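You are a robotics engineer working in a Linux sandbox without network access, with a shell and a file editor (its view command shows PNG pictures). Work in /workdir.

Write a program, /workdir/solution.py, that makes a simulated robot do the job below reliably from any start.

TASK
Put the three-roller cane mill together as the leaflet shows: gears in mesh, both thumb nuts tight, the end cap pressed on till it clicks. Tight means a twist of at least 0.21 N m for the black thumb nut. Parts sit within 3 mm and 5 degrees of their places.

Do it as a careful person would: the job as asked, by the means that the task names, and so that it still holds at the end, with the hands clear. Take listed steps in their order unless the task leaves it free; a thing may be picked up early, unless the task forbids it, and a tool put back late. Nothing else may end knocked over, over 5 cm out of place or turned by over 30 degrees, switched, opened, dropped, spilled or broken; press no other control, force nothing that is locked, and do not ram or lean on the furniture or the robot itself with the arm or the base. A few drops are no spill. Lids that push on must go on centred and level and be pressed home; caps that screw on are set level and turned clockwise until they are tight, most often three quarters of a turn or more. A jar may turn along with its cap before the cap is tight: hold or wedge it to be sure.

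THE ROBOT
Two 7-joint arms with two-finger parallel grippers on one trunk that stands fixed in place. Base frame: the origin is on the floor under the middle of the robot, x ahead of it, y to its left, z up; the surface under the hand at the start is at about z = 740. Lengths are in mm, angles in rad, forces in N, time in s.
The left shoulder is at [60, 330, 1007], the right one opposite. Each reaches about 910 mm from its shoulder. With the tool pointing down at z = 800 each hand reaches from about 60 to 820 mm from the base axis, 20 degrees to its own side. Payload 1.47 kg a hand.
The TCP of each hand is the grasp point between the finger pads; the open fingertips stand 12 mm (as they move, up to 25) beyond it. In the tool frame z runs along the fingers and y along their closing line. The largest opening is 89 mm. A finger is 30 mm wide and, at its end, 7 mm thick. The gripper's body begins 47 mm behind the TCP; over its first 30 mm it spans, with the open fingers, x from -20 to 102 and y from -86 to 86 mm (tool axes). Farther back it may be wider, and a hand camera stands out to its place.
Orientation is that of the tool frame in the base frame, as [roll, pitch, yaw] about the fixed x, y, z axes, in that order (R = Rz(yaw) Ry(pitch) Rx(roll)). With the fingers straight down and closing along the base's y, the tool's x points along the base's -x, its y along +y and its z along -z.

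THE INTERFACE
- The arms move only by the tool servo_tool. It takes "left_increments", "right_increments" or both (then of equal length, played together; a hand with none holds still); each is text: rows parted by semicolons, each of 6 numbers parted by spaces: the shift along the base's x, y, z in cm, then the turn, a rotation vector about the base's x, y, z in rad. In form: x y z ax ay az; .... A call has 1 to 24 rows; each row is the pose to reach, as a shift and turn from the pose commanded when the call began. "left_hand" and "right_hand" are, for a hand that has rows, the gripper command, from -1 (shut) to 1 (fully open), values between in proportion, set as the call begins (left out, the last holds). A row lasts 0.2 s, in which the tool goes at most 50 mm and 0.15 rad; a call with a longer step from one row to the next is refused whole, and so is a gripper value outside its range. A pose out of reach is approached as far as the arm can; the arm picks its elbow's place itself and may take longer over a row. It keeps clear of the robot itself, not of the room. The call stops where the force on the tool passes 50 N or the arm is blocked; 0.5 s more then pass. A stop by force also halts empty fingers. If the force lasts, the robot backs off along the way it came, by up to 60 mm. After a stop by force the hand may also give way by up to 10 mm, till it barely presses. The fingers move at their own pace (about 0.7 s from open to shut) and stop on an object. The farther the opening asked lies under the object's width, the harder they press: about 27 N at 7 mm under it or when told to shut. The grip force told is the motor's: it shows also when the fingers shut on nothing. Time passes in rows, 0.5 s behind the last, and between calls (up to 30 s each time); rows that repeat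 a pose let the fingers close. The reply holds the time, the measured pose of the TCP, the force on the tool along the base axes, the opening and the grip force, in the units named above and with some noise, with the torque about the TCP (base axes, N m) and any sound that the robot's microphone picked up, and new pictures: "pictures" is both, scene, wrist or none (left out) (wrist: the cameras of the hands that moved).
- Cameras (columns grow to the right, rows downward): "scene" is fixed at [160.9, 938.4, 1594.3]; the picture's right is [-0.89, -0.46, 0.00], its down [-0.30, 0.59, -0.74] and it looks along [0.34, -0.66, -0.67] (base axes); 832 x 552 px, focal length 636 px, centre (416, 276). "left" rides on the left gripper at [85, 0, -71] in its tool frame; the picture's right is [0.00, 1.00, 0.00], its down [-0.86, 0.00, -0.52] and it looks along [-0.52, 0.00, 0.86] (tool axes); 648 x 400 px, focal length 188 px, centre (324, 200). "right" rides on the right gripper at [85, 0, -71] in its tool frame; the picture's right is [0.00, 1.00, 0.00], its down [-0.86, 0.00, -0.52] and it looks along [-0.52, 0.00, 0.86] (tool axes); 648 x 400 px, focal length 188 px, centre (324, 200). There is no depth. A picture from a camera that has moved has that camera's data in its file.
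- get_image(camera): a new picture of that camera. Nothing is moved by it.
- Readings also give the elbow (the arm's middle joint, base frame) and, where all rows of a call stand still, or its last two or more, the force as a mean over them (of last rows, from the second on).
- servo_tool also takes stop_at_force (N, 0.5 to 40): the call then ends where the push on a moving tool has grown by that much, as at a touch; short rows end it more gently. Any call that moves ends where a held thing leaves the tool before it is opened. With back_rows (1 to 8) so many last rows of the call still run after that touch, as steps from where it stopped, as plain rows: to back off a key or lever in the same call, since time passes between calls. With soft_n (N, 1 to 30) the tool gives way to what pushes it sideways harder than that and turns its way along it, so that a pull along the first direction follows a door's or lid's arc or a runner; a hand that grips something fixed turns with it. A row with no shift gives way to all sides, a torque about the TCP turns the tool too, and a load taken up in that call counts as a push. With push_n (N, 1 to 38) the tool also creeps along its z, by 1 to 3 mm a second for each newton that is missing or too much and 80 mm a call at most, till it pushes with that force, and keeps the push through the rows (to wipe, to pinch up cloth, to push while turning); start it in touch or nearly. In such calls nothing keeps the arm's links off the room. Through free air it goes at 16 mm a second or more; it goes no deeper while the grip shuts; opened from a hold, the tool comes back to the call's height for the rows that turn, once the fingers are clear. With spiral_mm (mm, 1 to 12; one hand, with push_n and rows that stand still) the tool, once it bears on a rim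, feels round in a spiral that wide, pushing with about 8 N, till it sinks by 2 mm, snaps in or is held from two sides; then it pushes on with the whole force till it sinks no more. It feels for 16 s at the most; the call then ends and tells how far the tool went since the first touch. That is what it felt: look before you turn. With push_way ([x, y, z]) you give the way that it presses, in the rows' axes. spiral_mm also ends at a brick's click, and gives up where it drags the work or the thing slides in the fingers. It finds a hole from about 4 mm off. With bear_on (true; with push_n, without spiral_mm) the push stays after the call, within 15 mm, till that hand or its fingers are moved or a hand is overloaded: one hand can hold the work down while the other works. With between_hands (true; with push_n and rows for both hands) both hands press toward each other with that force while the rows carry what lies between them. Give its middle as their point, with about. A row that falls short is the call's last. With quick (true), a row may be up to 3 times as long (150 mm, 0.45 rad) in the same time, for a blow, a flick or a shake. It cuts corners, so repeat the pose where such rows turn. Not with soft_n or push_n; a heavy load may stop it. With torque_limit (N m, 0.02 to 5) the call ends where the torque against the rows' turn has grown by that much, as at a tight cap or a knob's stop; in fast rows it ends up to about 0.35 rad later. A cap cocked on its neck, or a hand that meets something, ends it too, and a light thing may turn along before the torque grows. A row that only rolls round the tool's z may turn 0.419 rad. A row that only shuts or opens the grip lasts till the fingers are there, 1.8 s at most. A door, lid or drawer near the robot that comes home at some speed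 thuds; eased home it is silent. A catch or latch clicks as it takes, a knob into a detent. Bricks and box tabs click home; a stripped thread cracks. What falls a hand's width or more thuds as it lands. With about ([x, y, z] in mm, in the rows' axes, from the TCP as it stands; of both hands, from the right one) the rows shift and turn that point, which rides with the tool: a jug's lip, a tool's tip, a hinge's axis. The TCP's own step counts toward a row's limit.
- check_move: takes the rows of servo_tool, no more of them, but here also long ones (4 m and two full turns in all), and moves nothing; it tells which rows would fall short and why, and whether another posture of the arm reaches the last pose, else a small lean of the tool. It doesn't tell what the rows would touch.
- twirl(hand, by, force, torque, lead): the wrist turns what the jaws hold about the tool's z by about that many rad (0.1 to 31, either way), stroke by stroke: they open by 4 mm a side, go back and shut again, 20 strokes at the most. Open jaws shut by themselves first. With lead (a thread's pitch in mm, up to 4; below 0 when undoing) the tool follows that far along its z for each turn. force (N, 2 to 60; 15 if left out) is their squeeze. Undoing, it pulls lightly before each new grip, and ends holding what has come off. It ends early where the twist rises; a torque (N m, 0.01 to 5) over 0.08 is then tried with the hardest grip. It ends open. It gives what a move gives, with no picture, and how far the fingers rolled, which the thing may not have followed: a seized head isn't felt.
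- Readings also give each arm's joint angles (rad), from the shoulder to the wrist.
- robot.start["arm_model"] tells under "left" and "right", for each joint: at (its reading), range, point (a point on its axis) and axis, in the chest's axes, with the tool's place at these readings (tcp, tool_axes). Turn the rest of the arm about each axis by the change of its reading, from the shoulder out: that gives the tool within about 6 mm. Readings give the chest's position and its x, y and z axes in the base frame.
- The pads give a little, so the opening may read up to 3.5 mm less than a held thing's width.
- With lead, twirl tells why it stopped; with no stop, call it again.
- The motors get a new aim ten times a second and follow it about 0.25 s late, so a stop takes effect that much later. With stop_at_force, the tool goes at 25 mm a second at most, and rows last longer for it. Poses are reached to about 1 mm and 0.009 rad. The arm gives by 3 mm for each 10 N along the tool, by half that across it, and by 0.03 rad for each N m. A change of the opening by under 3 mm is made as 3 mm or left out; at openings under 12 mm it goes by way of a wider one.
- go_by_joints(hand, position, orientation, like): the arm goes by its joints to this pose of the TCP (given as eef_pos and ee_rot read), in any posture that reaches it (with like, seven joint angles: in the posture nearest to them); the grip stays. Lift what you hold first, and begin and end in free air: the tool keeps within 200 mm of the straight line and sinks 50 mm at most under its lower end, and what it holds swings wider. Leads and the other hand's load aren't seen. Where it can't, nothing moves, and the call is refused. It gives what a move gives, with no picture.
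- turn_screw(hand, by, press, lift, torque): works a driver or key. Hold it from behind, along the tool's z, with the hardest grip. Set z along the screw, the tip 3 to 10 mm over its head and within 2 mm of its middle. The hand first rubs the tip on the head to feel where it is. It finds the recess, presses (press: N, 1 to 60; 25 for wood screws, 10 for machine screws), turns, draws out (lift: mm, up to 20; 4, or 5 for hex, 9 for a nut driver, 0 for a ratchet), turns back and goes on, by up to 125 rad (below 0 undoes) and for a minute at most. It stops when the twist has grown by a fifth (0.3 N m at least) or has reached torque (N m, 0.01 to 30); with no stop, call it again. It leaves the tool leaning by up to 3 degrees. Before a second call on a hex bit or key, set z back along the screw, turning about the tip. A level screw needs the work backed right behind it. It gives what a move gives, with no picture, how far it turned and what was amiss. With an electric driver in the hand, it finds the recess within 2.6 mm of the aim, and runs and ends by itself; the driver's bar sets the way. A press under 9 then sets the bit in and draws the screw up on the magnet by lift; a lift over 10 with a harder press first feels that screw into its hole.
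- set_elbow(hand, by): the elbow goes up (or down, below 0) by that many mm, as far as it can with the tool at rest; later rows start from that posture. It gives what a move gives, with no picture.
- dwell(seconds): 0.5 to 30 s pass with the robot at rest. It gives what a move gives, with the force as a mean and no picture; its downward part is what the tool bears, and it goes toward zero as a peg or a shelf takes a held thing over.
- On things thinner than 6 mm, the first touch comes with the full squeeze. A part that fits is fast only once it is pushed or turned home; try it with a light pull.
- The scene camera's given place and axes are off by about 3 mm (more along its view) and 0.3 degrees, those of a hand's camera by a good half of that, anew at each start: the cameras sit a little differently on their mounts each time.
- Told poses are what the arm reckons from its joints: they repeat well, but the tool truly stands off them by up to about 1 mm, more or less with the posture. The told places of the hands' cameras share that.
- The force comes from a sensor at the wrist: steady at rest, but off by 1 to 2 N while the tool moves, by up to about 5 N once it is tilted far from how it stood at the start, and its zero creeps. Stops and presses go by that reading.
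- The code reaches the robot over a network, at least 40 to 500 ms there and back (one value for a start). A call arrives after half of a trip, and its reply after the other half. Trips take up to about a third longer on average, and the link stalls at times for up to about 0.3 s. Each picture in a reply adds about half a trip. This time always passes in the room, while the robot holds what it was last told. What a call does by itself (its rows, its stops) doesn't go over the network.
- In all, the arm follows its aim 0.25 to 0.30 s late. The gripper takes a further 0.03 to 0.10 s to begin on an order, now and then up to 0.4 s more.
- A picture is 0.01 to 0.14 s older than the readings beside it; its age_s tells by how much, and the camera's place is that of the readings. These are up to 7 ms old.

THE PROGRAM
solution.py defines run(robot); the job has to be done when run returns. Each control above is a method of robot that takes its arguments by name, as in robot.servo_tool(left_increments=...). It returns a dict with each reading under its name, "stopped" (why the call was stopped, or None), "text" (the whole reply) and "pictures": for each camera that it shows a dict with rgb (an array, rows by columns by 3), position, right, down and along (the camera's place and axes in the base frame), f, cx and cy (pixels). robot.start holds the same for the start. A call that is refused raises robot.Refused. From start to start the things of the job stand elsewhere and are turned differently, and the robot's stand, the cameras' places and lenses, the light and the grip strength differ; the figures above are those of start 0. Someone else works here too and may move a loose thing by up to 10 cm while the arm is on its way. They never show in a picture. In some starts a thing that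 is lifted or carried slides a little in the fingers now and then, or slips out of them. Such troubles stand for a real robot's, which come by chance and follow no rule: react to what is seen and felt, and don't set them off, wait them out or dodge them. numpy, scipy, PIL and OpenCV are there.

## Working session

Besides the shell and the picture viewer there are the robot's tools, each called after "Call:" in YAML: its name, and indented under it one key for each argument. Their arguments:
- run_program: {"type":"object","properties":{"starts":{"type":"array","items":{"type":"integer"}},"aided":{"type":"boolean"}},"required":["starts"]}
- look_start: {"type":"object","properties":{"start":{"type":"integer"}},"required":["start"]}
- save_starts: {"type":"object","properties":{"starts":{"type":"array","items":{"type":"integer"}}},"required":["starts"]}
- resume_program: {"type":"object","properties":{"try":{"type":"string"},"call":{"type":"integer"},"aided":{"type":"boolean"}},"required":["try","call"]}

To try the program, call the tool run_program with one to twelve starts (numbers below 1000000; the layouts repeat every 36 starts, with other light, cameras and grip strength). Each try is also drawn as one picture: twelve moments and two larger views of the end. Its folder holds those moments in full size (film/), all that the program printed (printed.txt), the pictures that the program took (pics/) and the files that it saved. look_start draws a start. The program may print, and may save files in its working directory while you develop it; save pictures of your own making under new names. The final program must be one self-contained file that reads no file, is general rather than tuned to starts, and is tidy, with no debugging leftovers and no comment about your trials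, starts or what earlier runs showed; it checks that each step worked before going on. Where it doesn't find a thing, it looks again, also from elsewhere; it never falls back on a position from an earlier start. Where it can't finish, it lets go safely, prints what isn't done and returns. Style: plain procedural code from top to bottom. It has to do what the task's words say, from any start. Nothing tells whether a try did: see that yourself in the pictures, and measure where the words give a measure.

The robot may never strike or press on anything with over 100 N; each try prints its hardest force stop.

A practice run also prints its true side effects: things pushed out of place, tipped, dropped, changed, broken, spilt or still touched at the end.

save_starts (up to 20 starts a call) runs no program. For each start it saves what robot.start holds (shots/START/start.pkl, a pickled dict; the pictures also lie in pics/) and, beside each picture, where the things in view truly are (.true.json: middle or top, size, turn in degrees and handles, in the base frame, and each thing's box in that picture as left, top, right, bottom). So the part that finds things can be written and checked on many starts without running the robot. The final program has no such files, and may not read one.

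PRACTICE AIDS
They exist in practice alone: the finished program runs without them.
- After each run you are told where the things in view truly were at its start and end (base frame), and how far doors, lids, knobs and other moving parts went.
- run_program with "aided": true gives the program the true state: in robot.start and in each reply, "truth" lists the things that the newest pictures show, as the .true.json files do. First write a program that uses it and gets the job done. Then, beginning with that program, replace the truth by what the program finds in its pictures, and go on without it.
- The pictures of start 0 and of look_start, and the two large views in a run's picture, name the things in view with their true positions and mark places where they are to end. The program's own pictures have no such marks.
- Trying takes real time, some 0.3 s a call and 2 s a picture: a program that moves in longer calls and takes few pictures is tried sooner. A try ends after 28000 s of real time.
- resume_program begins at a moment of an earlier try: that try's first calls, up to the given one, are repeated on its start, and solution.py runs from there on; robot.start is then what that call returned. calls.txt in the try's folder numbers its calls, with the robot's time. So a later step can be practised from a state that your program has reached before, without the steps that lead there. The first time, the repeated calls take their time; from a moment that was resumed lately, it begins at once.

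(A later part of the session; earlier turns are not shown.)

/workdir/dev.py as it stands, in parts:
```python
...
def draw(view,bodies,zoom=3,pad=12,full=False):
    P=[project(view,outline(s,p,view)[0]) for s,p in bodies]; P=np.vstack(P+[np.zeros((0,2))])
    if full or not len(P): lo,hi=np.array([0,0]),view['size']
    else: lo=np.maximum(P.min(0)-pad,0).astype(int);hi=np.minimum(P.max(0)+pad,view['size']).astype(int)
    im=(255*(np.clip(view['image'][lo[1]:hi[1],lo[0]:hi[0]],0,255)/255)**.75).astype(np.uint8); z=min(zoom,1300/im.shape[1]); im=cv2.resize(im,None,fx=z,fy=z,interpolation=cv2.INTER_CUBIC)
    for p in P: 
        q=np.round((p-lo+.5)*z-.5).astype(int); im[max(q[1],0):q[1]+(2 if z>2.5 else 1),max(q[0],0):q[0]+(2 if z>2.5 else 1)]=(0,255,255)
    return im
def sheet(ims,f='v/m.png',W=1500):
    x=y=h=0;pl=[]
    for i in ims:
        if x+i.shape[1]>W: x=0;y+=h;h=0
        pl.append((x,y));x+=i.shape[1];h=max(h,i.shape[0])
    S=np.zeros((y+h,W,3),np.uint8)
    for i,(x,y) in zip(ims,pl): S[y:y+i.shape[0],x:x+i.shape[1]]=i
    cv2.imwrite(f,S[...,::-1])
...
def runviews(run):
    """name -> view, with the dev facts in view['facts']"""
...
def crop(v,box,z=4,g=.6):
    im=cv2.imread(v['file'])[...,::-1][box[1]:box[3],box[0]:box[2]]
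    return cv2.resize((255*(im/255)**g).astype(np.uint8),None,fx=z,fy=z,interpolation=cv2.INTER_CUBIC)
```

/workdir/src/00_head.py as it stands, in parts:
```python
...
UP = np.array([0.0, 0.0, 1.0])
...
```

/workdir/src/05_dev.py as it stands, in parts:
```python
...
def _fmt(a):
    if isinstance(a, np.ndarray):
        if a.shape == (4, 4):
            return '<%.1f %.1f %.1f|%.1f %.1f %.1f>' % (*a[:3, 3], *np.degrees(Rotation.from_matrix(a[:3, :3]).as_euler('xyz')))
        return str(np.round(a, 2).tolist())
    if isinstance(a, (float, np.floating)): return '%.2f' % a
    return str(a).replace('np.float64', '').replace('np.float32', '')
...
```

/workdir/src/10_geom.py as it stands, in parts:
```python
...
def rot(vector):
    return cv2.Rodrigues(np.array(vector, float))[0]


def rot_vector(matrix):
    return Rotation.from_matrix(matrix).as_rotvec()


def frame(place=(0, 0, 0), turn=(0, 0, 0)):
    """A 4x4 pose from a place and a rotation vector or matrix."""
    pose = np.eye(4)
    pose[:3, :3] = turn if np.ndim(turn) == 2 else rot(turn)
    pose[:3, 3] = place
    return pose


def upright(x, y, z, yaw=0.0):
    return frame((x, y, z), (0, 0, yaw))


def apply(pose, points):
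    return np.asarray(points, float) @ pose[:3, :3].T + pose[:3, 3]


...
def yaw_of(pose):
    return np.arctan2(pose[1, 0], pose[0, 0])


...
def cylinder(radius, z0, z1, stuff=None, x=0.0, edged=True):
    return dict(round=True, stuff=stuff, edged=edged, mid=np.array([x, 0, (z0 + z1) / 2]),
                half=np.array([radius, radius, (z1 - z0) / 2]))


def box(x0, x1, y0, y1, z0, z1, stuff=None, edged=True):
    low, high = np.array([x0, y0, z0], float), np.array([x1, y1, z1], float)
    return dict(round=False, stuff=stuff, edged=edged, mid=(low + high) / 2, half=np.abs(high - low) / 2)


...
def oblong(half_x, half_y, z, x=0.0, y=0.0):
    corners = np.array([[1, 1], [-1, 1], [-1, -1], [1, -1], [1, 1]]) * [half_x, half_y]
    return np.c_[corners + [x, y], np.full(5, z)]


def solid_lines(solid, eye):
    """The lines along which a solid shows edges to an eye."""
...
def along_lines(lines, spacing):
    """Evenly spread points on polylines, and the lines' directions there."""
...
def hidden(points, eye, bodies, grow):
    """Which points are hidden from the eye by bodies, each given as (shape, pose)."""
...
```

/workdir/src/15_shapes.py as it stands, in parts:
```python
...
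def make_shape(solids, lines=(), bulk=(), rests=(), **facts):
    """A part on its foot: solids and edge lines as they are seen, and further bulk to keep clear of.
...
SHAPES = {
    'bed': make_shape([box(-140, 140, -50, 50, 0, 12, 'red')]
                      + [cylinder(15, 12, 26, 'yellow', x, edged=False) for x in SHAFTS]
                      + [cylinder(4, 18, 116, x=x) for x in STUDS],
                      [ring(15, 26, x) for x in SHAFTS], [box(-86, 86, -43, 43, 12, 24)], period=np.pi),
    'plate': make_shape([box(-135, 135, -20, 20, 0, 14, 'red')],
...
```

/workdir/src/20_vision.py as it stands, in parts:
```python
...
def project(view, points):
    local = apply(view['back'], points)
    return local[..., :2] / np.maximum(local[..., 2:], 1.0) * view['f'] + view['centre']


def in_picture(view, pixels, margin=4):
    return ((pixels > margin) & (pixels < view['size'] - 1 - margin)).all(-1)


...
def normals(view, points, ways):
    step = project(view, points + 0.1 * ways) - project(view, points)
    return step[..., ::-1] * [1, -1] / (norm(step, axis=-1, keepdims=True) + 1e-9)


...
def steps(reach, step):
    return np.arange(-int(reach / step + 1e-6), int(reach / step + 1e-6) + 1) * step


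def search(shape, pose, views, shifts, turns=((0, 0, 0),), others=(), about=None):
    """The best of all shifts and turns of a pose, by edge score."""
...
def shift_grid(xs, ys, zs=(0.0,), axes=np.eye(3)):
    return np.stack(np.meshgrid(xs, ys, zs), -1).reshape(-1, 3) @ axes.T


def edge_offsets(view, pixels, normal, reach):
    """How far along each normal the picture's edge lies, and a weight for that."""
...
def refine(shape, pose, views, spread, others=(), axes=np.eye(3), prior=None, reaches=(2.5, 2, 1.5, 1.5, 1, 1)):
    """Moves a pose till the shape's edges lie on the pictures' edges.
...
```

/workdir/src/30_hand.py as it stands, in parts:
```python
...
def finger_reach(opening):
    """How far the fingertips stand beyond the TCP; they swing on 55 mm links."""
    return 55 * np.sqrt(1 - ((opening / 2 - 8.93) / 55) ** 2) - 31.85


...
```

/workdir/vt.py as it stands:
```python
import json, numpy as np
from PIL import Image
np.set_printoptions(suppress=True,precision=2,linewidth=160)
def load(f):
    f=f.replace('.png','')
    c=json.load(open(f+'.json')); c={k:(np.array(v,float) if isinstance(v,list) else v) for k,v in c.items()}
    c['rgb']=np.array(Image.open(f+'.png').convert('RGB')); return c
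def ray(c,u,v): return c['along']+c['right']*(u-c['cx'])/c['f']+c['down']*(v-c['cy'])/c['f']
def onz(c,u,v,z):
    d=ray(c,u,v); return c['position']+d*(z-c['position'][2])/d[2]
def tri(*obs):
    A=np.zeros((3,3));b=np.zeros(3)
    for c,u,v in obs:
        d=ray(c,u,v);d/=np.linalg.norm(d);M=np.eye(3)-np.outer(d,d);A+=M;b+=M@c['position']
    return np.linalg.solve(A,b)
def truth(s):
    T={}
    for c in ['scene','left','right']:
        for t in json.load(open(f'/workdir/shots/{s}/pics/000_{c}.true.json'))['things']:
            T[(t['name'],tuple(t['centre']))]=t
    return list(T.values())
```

View /workdir/v/m.png

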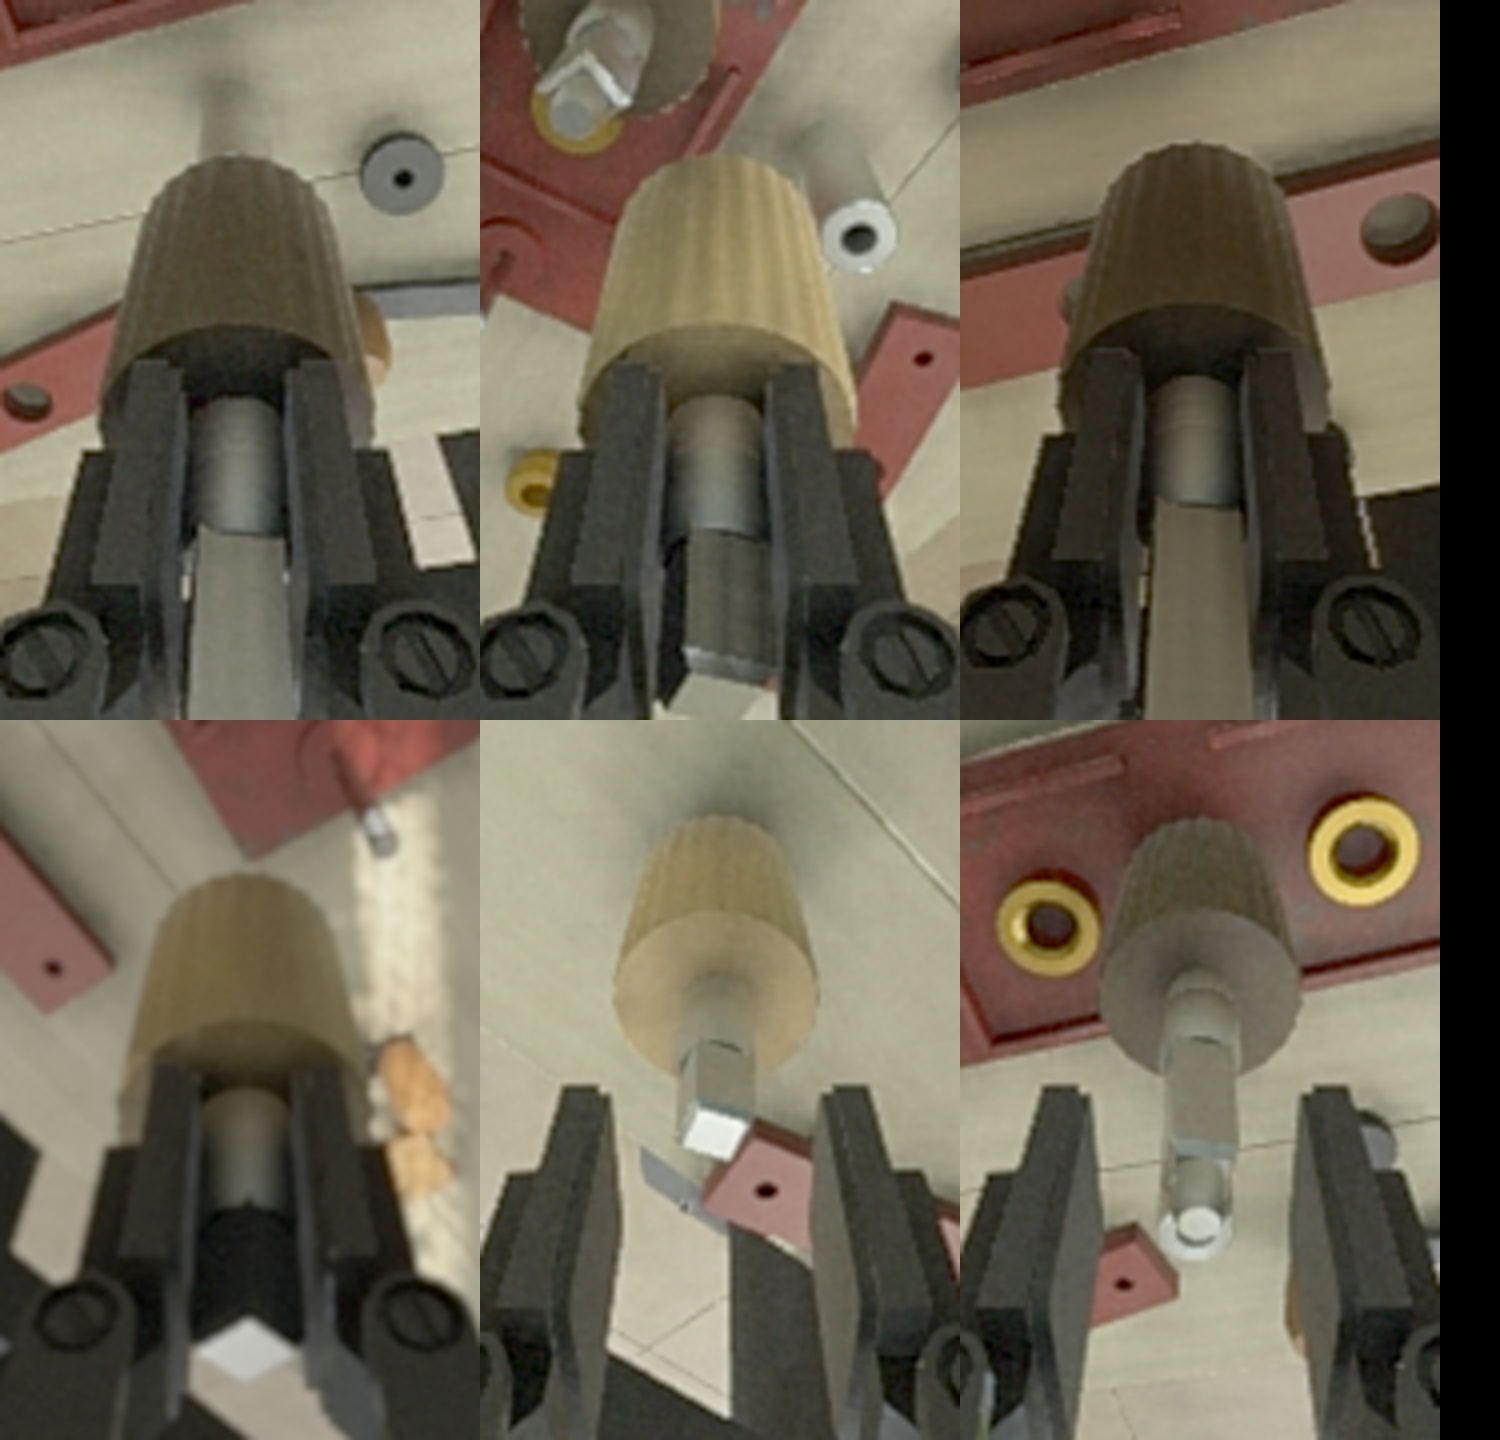

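```bash
cd /workdir; cat >> dev.py <<'E'
def samp(lines,counts=None):
    if counts is None: counts=[max(2,int(norm(np.diff(l,axis=0),axis=1).sum()/1.0)) for l in lines]
    P,W=zip(*[along_lines([l],norm(np.diff(l,axis=0),axis=1).sum()/n) for l,n in zip(lines,counts)])
    return np.vstack(P),np.vstack(W),counts
def gfit2(build,par,sig,items,rng=(4,3,3,2,2,1.5,1.5,1),zoom=4,show=True):
    """items: (views,pose,psig[,others]); build(D,k)->(solids,lines)"""
    names=list(par); n=len(names)
    x0=np.r_[[par[k] for k in names],np.zeros(6*len(items))]
    s=np.r_[[sig.get(k,sig['*']) for k in names],np.concatenate([i[2] for i in items])]+1e-6; x=x0.copy()
    def geo(x,k,v,counts=None):
        so,ex=build(dict(zip(names,x[:n])),k); p=x[n+6*k:n+6*k+6]; T=items[k][1]@frame(p[:3],p[3:])
        eye=apply(inv(T),v['eye']); L=[l for q in so if q['edged'] for l in solid_lines(q,eye)]+ex
        P,W,counts=samp(L,counts); return apply(T,P),W@T[:3,:3].T,counts,so,T
    for r in rng:
        A=[];b=[];ww=[];keep=[]
        for k,it in enumerate(items):
          for v in it[0]:
            P,W,counts,so,T=geo(x,k,v); uv=project(v,P); N=normals(v,P,W)
            ok=~hidden(P,v['eye'],[(dict(solids=so,middle=np.zeros(3),radius=400),T)],-.2)&in_picture(v,uv,6)&~hidden(P,v['eye'],v['hand'][:it[4] if len(it)>4 else 1]+(it[3] if len(it)>3 else []),1)
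            d,w=edge_offsets(v,uv,N,r); w=w*ok
            J=np.zeros((len(P),len(x)))
            for j in list(range(n))+list(range(n+6*k,n+6*k+6)):
                if s[j]>1e-5:
                    xx=x.copy(); e=s[j]*.01; xx[j]+=e; J[:,j]=((project(v,geo(xx,k,v,counts)[0])-uv)*N).sum(1)/e
            m=w>0; A.append(J[m]);b.append(d[m]);ww.append(w[m]); keep.append((v,uv[ok],w[ok]))
        A=np.vstack(A);b=np.concatenate(b);w=np.concatenate(ww)/4
        H=A.T@(A*w[:,None])+np.diag(1/s**2); x=x+np.linalg.solve(H,A.T@(w*b)+(x0-x)/s**2)
    sd=np.sqrt(np.diag(inv(H)))
    print(' '.join(f'{k}={x[j]:.2f}({sd[j]:.2f})' for j,k in enumerate(names)),'rms',np.sqrt((w*b*b).sum()/w.sum()).round(2))
    if show:
        for k in range(len(items)): print('  ',k,x[n+6*k:n+6*k+3].round(2),np.degrees(x[n+6*k+3:n+6*k+6]).round(2))
    ims=[]
    for v,uv,w in keep:
        if not len(uv): continue
        lo=np.maximum(uv.min(0)-10,0).astype(int);hi=np.minimum(uv.max(0)+10,v['size']).astype(int)
        z=min(zoom,740/(hi-lo)[0]); im=crop(v,(*lo,*hi),z,.7)
        for p,q in zip(uv[::2],w[::2]): cv2.circle(im,tuple(np.round((p-lo+.5)*z-.5).astype(int)),1,(0,255,255) if q>.3 else (255,0,255),-1)
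        ims.append(im)
    return ims
E
cat > t.py <<'E'
from dev import *
R={s:runviews(f'007_start{s}') for s in (0,3,5,7)}
items=[]
for s,a,b,h in ((0,16,18,23),(3,16,18,23),(5,16,18,23),(7,16,18,23),(0,32,34,39),(7,32,34,39)):
    V=R[s]; kind=V[h]['facts']['held']['kind']
    p=min([t['pose'] for t in V[b]['facts']['things'] if t['kind']==kind],key=lambda p:norm((p-V[b]['tool'])[:2,3]))
    p=upright(*p[:2,3],740)
    items.append(([V[a],V[b]],p,[1,1,.5,0,0,0]))
    items.append(([V[h]],V[h]['tool']@V[h]['facts']['held']['grip'],[1,.5,1,.002,.01,0]))
def build(D,k): return [cylinder(D['r'],D['z0'],D['z1']),cylinder(D['rs'],D['z1'],D['z2'])],[]
ims=gfit2(build,dict(r=22.8,z0=14,z1=76,rs=8,z2=100),{'*':2},items[::2])
ims=gfit2(build,dict(r=22.8,z0=14,z1=76,rs=8,z2=100),{'*':2},items)
sheet(ims[:3]+ims[6:9]+ims[12:15])
E
python t.py
```

```text
r=22.37(0.05) z0=13.35(0.91) z1=75.78(0.34) rs=8.00(0.07) z2=102.28(0.44) rms 0.34
   0 [ 0.2  -0.13 -0.03] [0. 0. 0.]
   1 [ 0.09 -0.25  0.4 ] [0. 0. 0.]
   2 [ 0.16 -0.08 -0.24] [0. 0. 0.]
   3 [ 0.3  -0.03 -0.29] [0. 0. 0.]
   4 [-0.24 -0.1   0.25] [0. 0. 0.]
   5 [ 0.3  -0.25 -0.  ] [0. 0. 0.]
r=22.39(0.05) z0=15.27(0.61) z1=76.08(0.31) rs=8.03(0.07) z2=101.62(0.35) rms 0.34
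   0 [ 0.19 -0.13 -0.1 ] [0. 0. 0.]
   1 [-0.85 -0.01  0.37] [0.01 0.34 0.  ]
   2 [ 0.13 -0.25  0.18] [0. 0. 0.]
   3 [1.21 0.2  1.23] [-0.02 -0.86  0.  ]
   4 [ 0.17 -0.08 -0.3 ] [0. 0. 0.]
   5 [-0.1   0.05 -0.08] [0.   0.22 0.  ]
   6 [ 0.3  -0.03 -0.36] [0. 0. 0.]
   7 [-0.98 -0.06  0.22] [-0.03  0.11  0.  ]
   8 [-0.18 -0.07  0.2 ] [0. 0. 0.]
   9 [-0.07  0.05  0.52] [0.01 0.38 0.  ]
   10 [ 0.31 -0.22 -0.02] [0. 0. 0.]
   11 [-0.78  0.22  0.13] [-0.07 -0.22  0.  ]
```

```bash
cd /workdir; cat > t.py <<'E'
from dev import *
R={s:runviews(f'007_start{s}') for s in (0,3,5,7)}
for grp,par in ((((0,16,18,23,20),(3,16,18,23,-175),(5,16,18,23,-178),(7,16,18,23,98)),dict(a=6,z3=131,c=1,rp=3.7,z4=140)),(((0,32,34,39,-66),(7,32,34,39,72)),dict(a=6,z3=119,c=1))):
  items=[]
  for s,a,b,h,yaw in grp:
    V=R[s]; kind=V[h]['facts']['held']['kind']
    p=min([t['pose'] for t in V[b]['facts']['things'] if t['kind']==kind],key=lambda p:norm((p-V[b]['tool'])[:2,3]))
    p=upright(*p[:2,3],740,np.radians(yaw))
    items.append(([V[a],V[b]],p,[1,1,.5,0,0,0.01]))
    g=V[h]['tool']@V[h]['facts']['held']['grip']
    # yaw carried along
    t0=V[b]['tool']; dy=yaw_of(V[h]['tool'])-yaw_of(t0)
    items.append(([V[h]],frame(g[:3,3],rot(UP*(np.radians(yaw)+dy-yaw_of(g)))@g[:3,:3]),[1,1,1,.005,.005,0.03]))
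  def build(D,k):
    a,c=D['a'],D['c']
    so=[cylinder(22.4,14,76),cylinder(8,76,102),box(-a,a,-a,a,102,D['z3']-c)]
    if 'rp' in D: so.append(cylinder(D['rp'],D['z3'],D['z4']))
    return so,[oblong(a-c,a-c,D['z3'])]
  ims=gfit2(build,par,{'*':2,'a':.5,'c':.5},items,zoom=4,show=False)
  if 'rp' in par: all_=ims[:6]
sheet(all_+ims[:6])
E
python t.py
```

```text
a=5.62(0.04) z3=129.49(0.19) c=-0.05(0.08) rp=3.79(0.08) z4=139.90(0.34) rms 0.36
a=5.53(0.10) z3=118.58(0.24) c=0.94(0.15) rms 0.35
```

View /workdir/v/m.png

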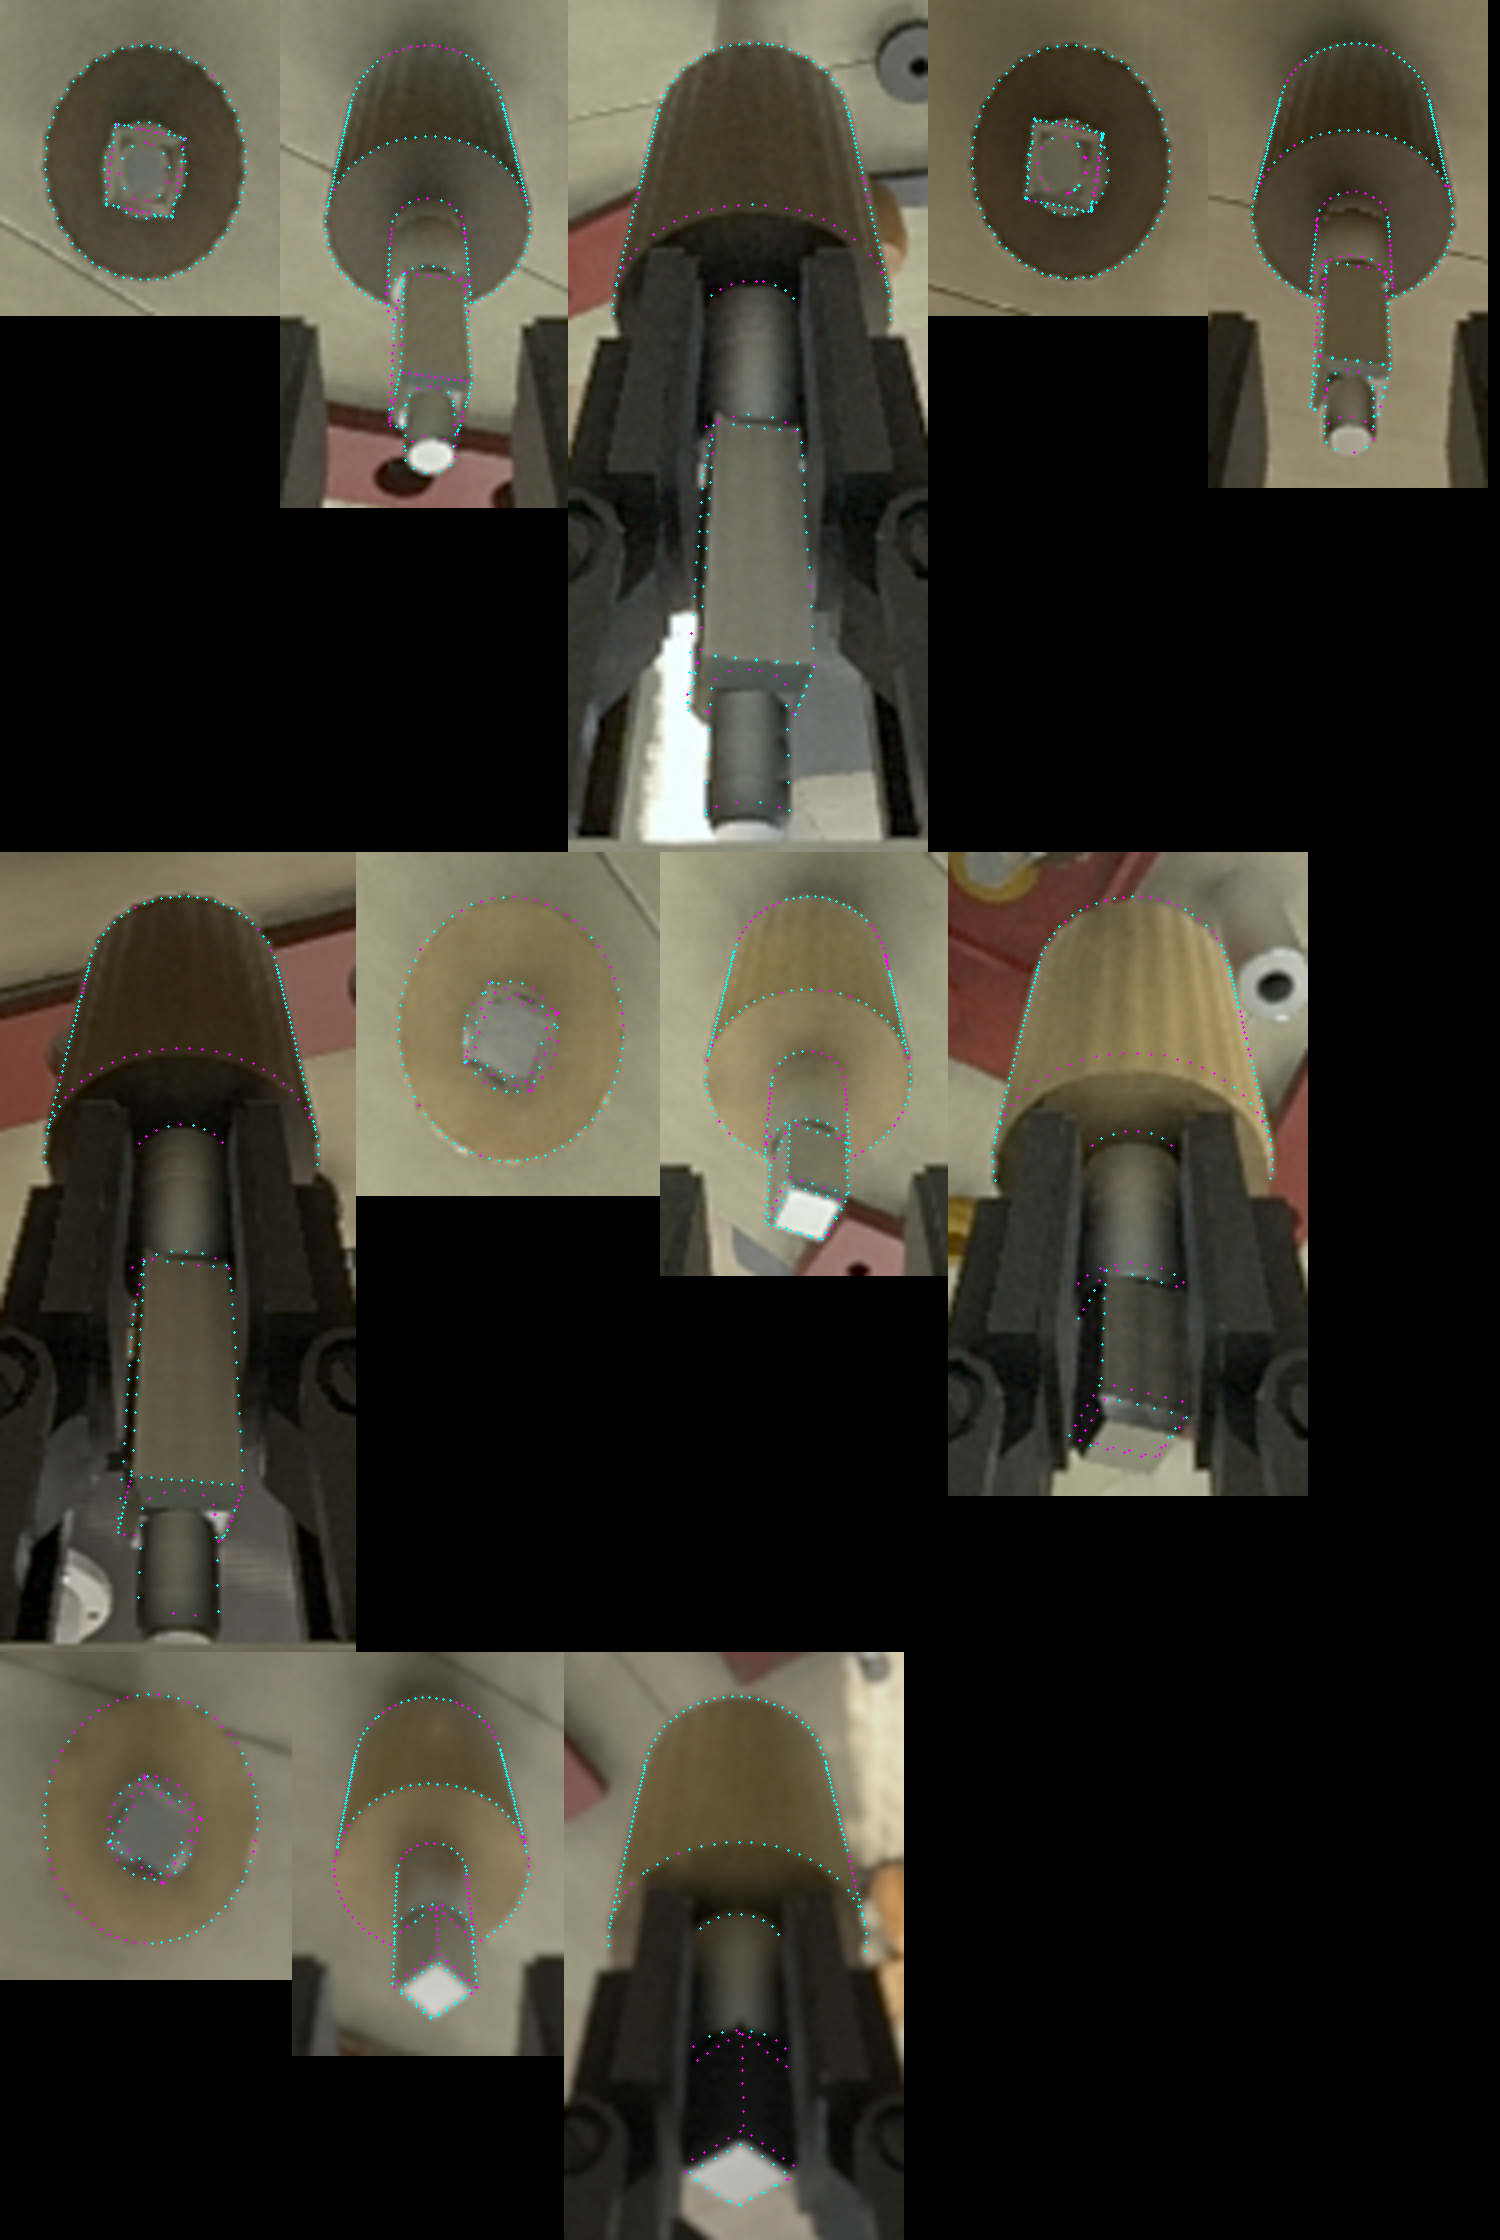

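```bash
cd /workdir; cat > t.py <<'E'
from dev import *
R={s:runviews(f'007_start{s}') for s in (0,3,5,7)}
ims=[]
for s,b,h in ((0,18,23),(3,18,23),(5,18,23),(7,18,23),(0,34,39),(7,34,39)):
    v=R[s][h]; held=v['facts']['held']; kind=held['kind']
    shape=make_shape([cylinder(22.4,14,76,'dark'),cylinder(8,0,14),cylinder(8,76,102)])
    pose=inv(v['tool'])@v['pose']
    rv=[dict(v,pose=pose,back=inv(pose),eye=pose[:3,3],hand=[(v['hand'][0][0],np.eye(4))])]
    g0=held['grip']
    g,sc=search(shape,g0,rv,shift_grid(steps(5,.5),steps(1,.5),steps(5,.5)),np.outer(steps(.08,.01),[0,1,0]),about=np.array([0,0,10.]))
    g,share=refine(shape,g,rv,[3,1,3,.01,.05,0],reaches=(1.5,1,1))
    print(s,h,'prior',_fmt(g0),'fit',_fmt(g),'at pad',(apply(g,[0,0,90])-apply(g0,[0,0,90])).round(2),'pitch',np.degrees(rot_vector(g[:3,:3]@g0[:3,:3].T)).round(2),round(sc,2),round(share,2), v['facts']['error'][:3,3])
    ims.append(draw(rv[0],[(shape,g0)],3)); ims.append(draw(rv[0],[(shape,g)],3))
sheet(ims)
E
python t.py
```

```text
Traceback (most recent call last):
  File "/workdir/t.py", line 12, in <module>
    print(s,h,'prior',_fmt(g0),'fit',_fmt(g),'at pad',(apply(g,[0,0,90])-apply(g0,[0,0,90])).round(2),'pitch',np.degrees(rot_vector(g[:3,:3]@g0[:3,:3].T)).round(2),round(sc,2),round(share,2), v['facts']['error'][:3,3])
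                      ^^^^
NameError: name '_fmt' is not defined
```

View /workdir/v/m.png

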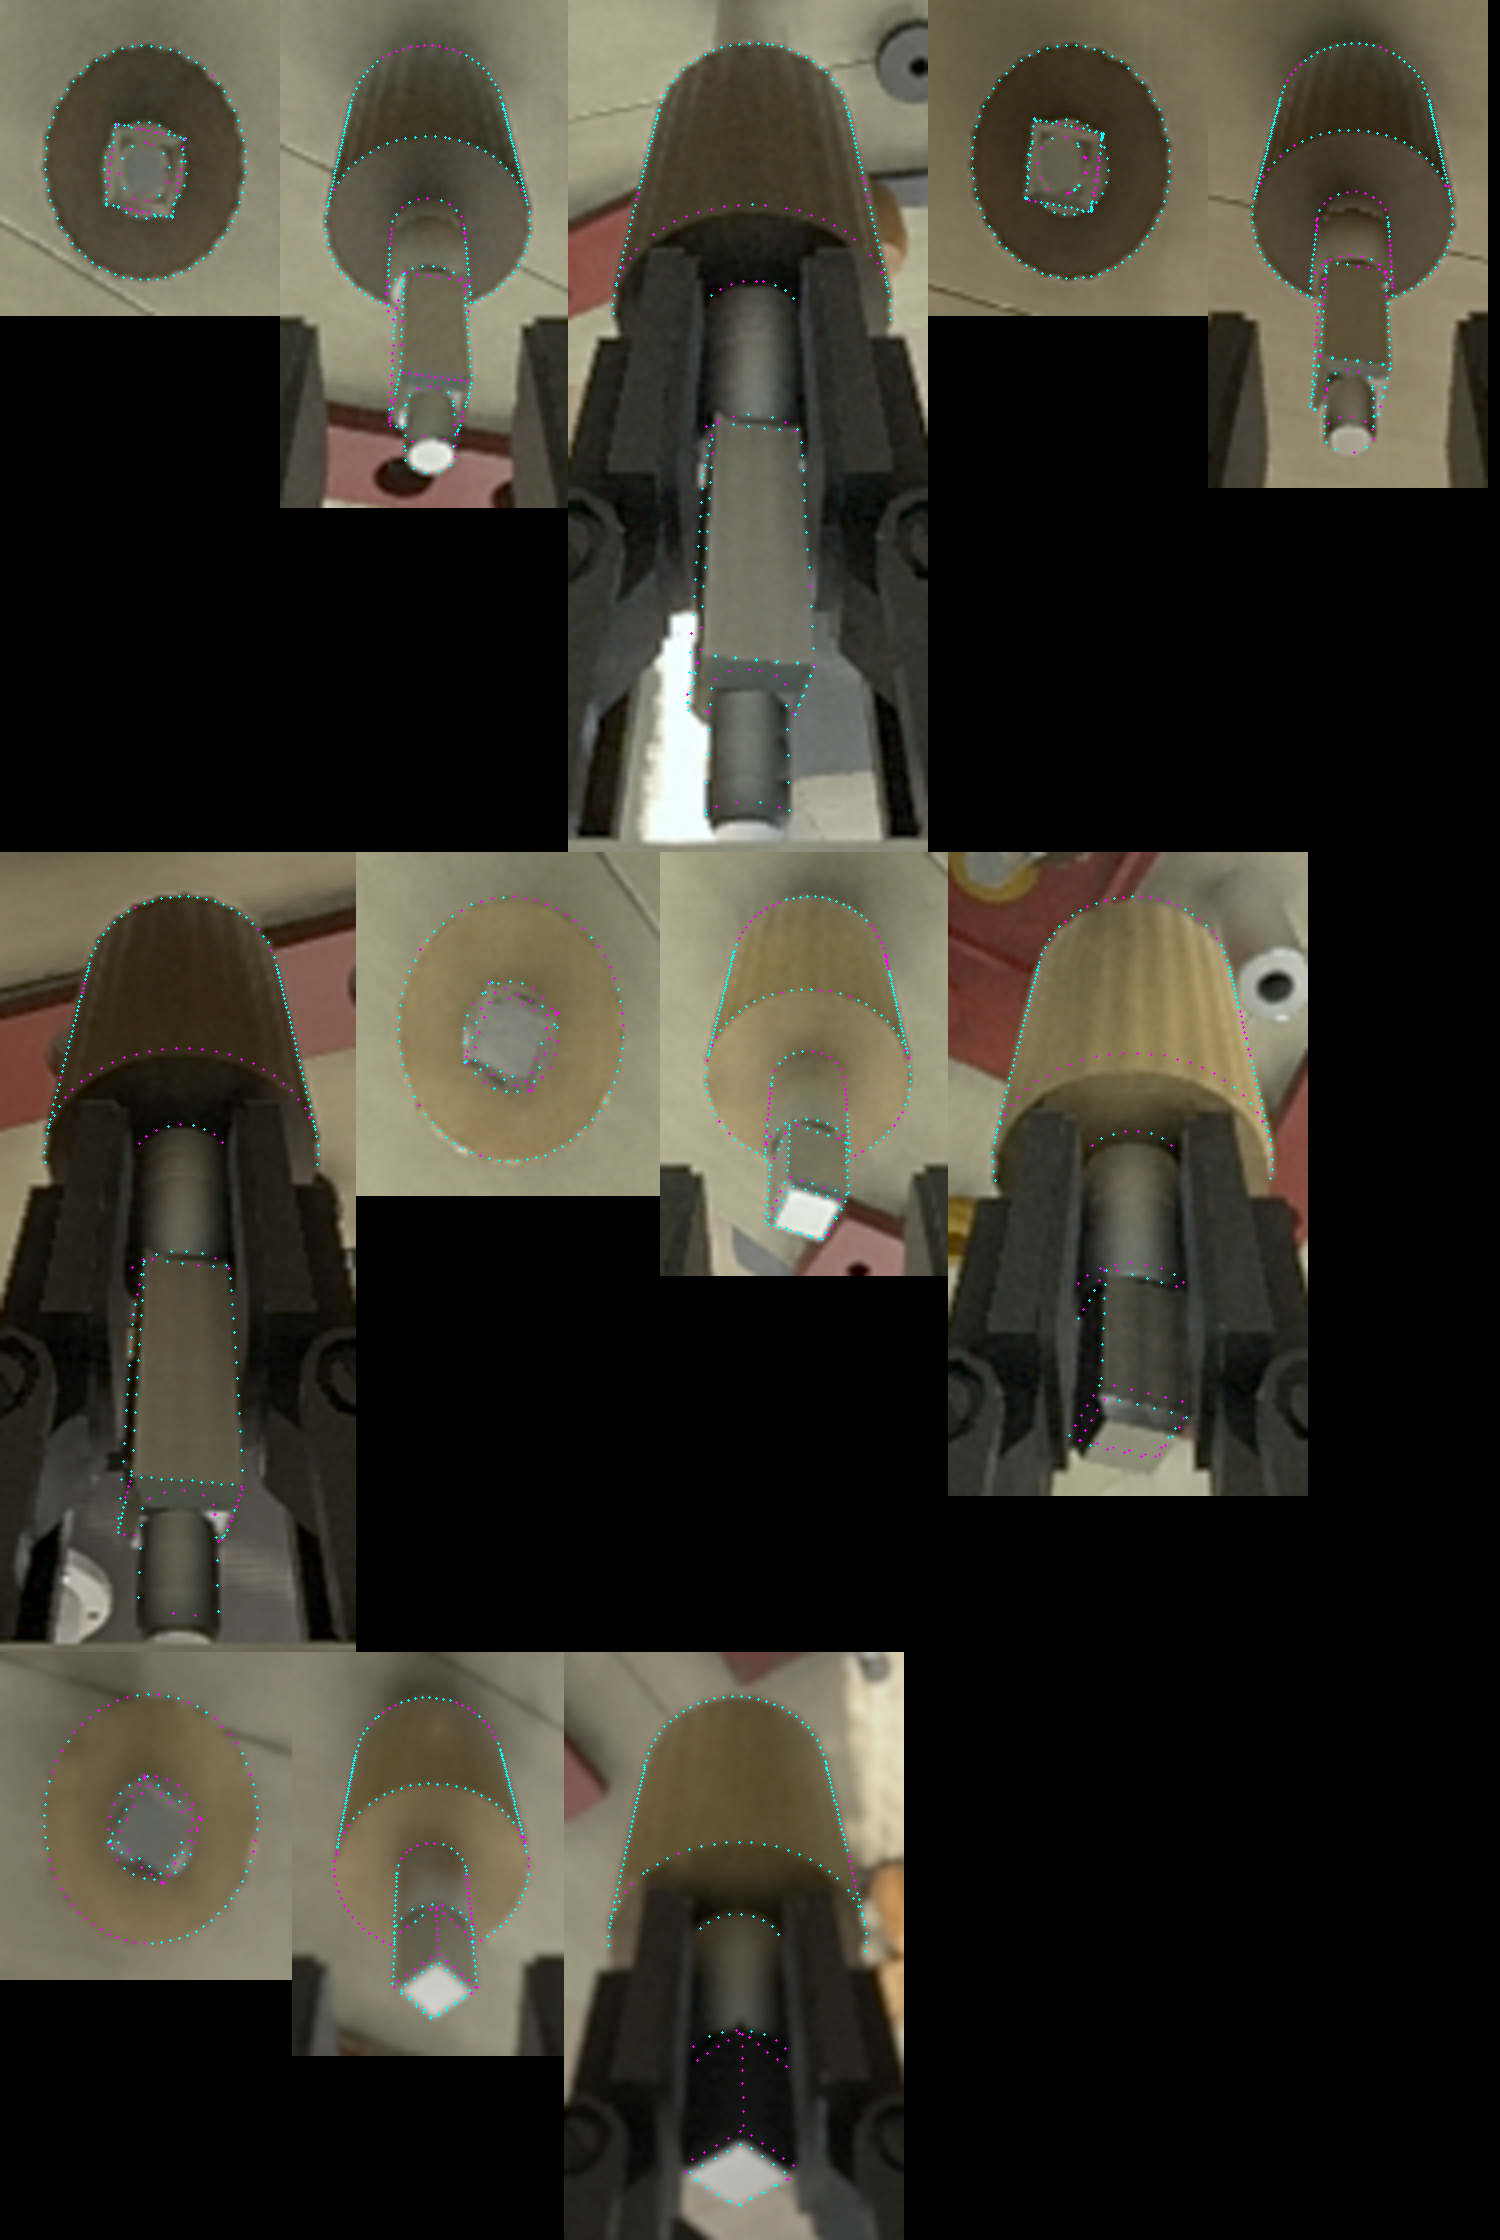

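```bash
cd /workdir; cat >> dev.py <<'E'
fmt=_fmt
if os.path.exists('/workdir/v/m.png'): os.remove('/workdir/v/m.png')
E
sed -i 's/_fmt/fmt/g; s/draw(rv\[0\],\[(shape,g0)\],3)); ims.append(draw(rv\[0\],\[(shape,g)\],3))/draw(rv[0],[(shape,g)],2.6))/' t.py; python t.py
```

```text
0 23 prior <-0.0 -0.0 103.7|180.0 0.2 0.3> fit <-0.7 -0.1 102.2|-179.9 1.2 0.3> at pad [-2.27  0.05 -1.45] pitch [0.12 1.01 0.  ] 0.65 0.73 [ 0.24 -1.82  6.85]
3 23 prior <0.2 -0.0 103.3|-179.7 0.2 -0.1> fit <1.3 -0.1 102.5|-179.7 1.3 -0.1> at pad [-0.66 -0.1  -0.7 ] pitch [-0.01  1.12 -0.  ] 0.62 0.67 [2.09 0.43 3.99]
5 23 prior <-51.3 -0.0 93.9|-179.9 -28.8 0.2> fit <-52.0 -0.3 95.9|-179.6 -26.2 0.0> at pad [-4.4  -0.03  0.03] pitch [0.22 2.66 0.01] 0.48 0.6 [-0.52 -0.07  0.38]
7 23 prior <-0.5 -0.0 104.5|-179.9 -0.2 0.3> fit <-1.4 0.3 103.2|179.7 0.6 0.3> at pad [-2.06 -0.29 -1.22] pitch [-0.38  0.74 -0.01] 0.59 0.74 [-1.77  0.2  -1.36]
0 39 prior <0.8 -0.0 103.2|-179.9 0.4 0.1> fit <0.2 -0.7 102.7|-179.8 1.8 0.1> at pad [-2.87 -0.52 -0.48] pitch [0.14 1.42 0.  ] 0.55 0.62 [ 0.24 -1.82  6.85]
7 39 prior <-0.0 -0.0 103.4|-179.6 0.1 0.0> fit <-1.7 0.2 103.9|179.7 0.1 0.0> at pad [-1.5  -0.8   0.47] pitch [-0.66 -0.06 -0.  ] 0.62 0.74 [-1.77  0.2  -1.36]
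```

View /workdir/v/m.png

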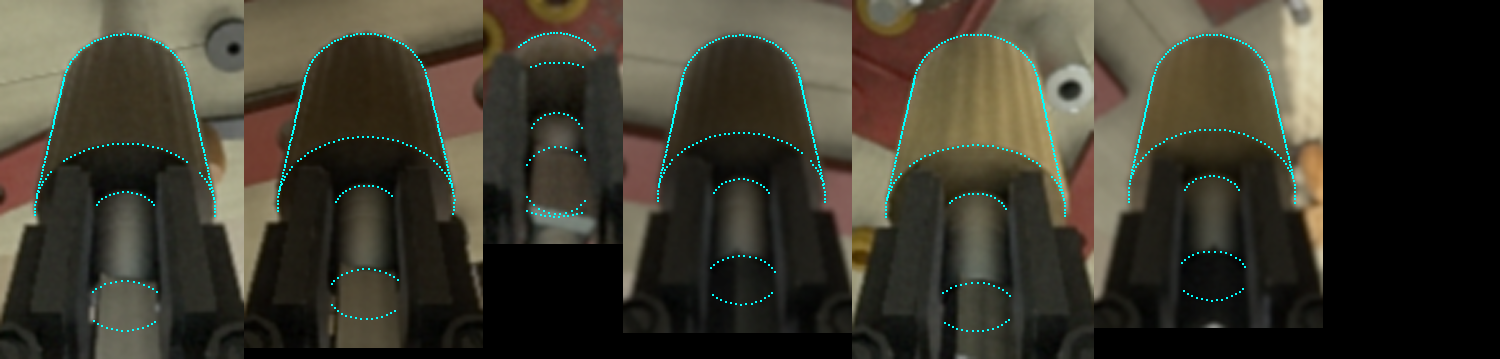

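```bash
cd /workdir; python - <<'E'
s=open('dev.py').read()
s=s.replace('''        so,ex=build(dict(zip(names,x[:n])),k); p=x[n+6*k:n+6*k+6]; T=items[k][1]@frame(p[:3],p[3:])
''','''        D=dict(zip(names,x[:n])); so,ex=build(D,k); p=x[n+6*k:n+6*k+6]; T=items[k][1]@frame(p[:3],p[3:])
        if 'cam' in v:
            e=np.array([D.get(v['cam']+a,0)+D.get('c'+a,0) for a in ('x','y','z','rx','ry','rz')])
            T=v['pose']@inv(frame(e[:3],np.radians(e[3:])))@v['back']@T
''')
open('dev.py','w').write(s)
E
cat > t.py <<'E'
from dev import *
R={s:runviews(f'007_start{s}') for s in (0,3,5,7)}
items=[];kinds=[]
par=dict(r=22.4,z0=14,z1=76,rs=8,z2=102,tip=0,fx=0);sig={'*':2,'tip':1e-7,'fx':1e-7}
for s in R:
    for a in ('x','y','z','rx','ry','rz'): par[f's{s}'+a]=0; sig[f's{s}'+a]=.2 if a[0]=='r' else 2
    for v in R[s].values(): v['cam']=f's{s}'
for s,a,b,h in ((0,16,18,23),(3,16,18,23),(5,16,18,23),(7,16,18,23),(0,32,34,39),(7,32,34,39)):
    V=R[s]; kind=V[h]['facts']['held']['kind']
    import re
    L=[l for l in open(f'runs/007_start{s}/log.txt') if f'#{b+2} ' in l][0]
    q=[float(t) for t in re.split('[ |]',L.split('<')[1].split('>')[0])]
    G=frame(q[:3],Rotation.from_euler('xyz',q[3:],degrees=True).as_matrix())
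    p=G@V[h]['facts']['held']['grip']; p=upright(*p[:2,3],740)
    v=V[h]; M=G@inv(v['tool']); pose=M@v['pose']
    hv=dict(v,pose=pose,back=inv(pose),eye=pose[:3,3],hand=[(v['hand'][0][0],G)])
    items.append(([V[a],V[b],hv],p,[1,1,.5,0,0,0])); kinds.append('r')
    for n in (a,b,h):
        items.append(([V[n]],V[n]['tool'],[0]*6,[],0)); kinds.append(V[n]['facts']['opening'])
for s in R:
    for n in (23,25):
        items.append(([R[s][n]],[t for t in R[s][25]['facts']['things'] if t['kind']=='bed'][0]['pose'],[1,1,1,0,0,.01],[],2)); kinds.append('bed')
def build(D,k):
    if kinds[k]=='bed': return SHAPES['bed']['solids'],SHAPES['bed']['lines']
    if kinds[k]=='r': return [cylinder(D['r'],D['z0'],D['z1']),cylinder(D['rs'],D['z1'],D['z2'])],[]
    op=kinds[k]; tip=finger_reach(op)+D['tip']; L=[]
    for s in (1,-1):
        y=s*op/2; L+=[np.array([[15+D['fx'],y+s*2,tip],[15+D['fx'],y+s*6,tip]])]
    return [],L
ims=gfit2(build,par,sig,items,rng=(5,4,3,3,2,2,1.5,1.5,1),zoom=3,show=False)
sheet(ims[:18])
E
python t.py
```

```text
r=22.35(0.04) z0=16.59(0.59) z1=75.81(0.40) rs=7.99(0.07) z2=102.78(0.40) tip=0.00(0.00) fx=0.00(0.00) s0x=-0.15(0.55) s0y=0.26(0.22) s0z=0.85(0.48) s0rx=0.11(0.06) s0ry=0.03(0.09) s0rz=0.14(0.08) s3x=0.32(0.61) s3y=-0.12(0.28) s3z=0.55(0.52) s3rx=-0.06(0.06) s3ry=-0.12(0.09) s3rz=0.11(0.09) s5x=0.11(0.69) s5y=-0.15(0.32) s5z=-0.43(0.59) s5rx=-0.01(0.09) s5ry=0.08(0.10) s5rz=0.03(0.16) s7x=0.47(0.51) s7y=0.02(0.26) s7z=-0.07(0.48) s7rx=0.09(0.07) s7ry=-0.05(0.09) s7rz=0.16(0.09) rms 0.35
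```

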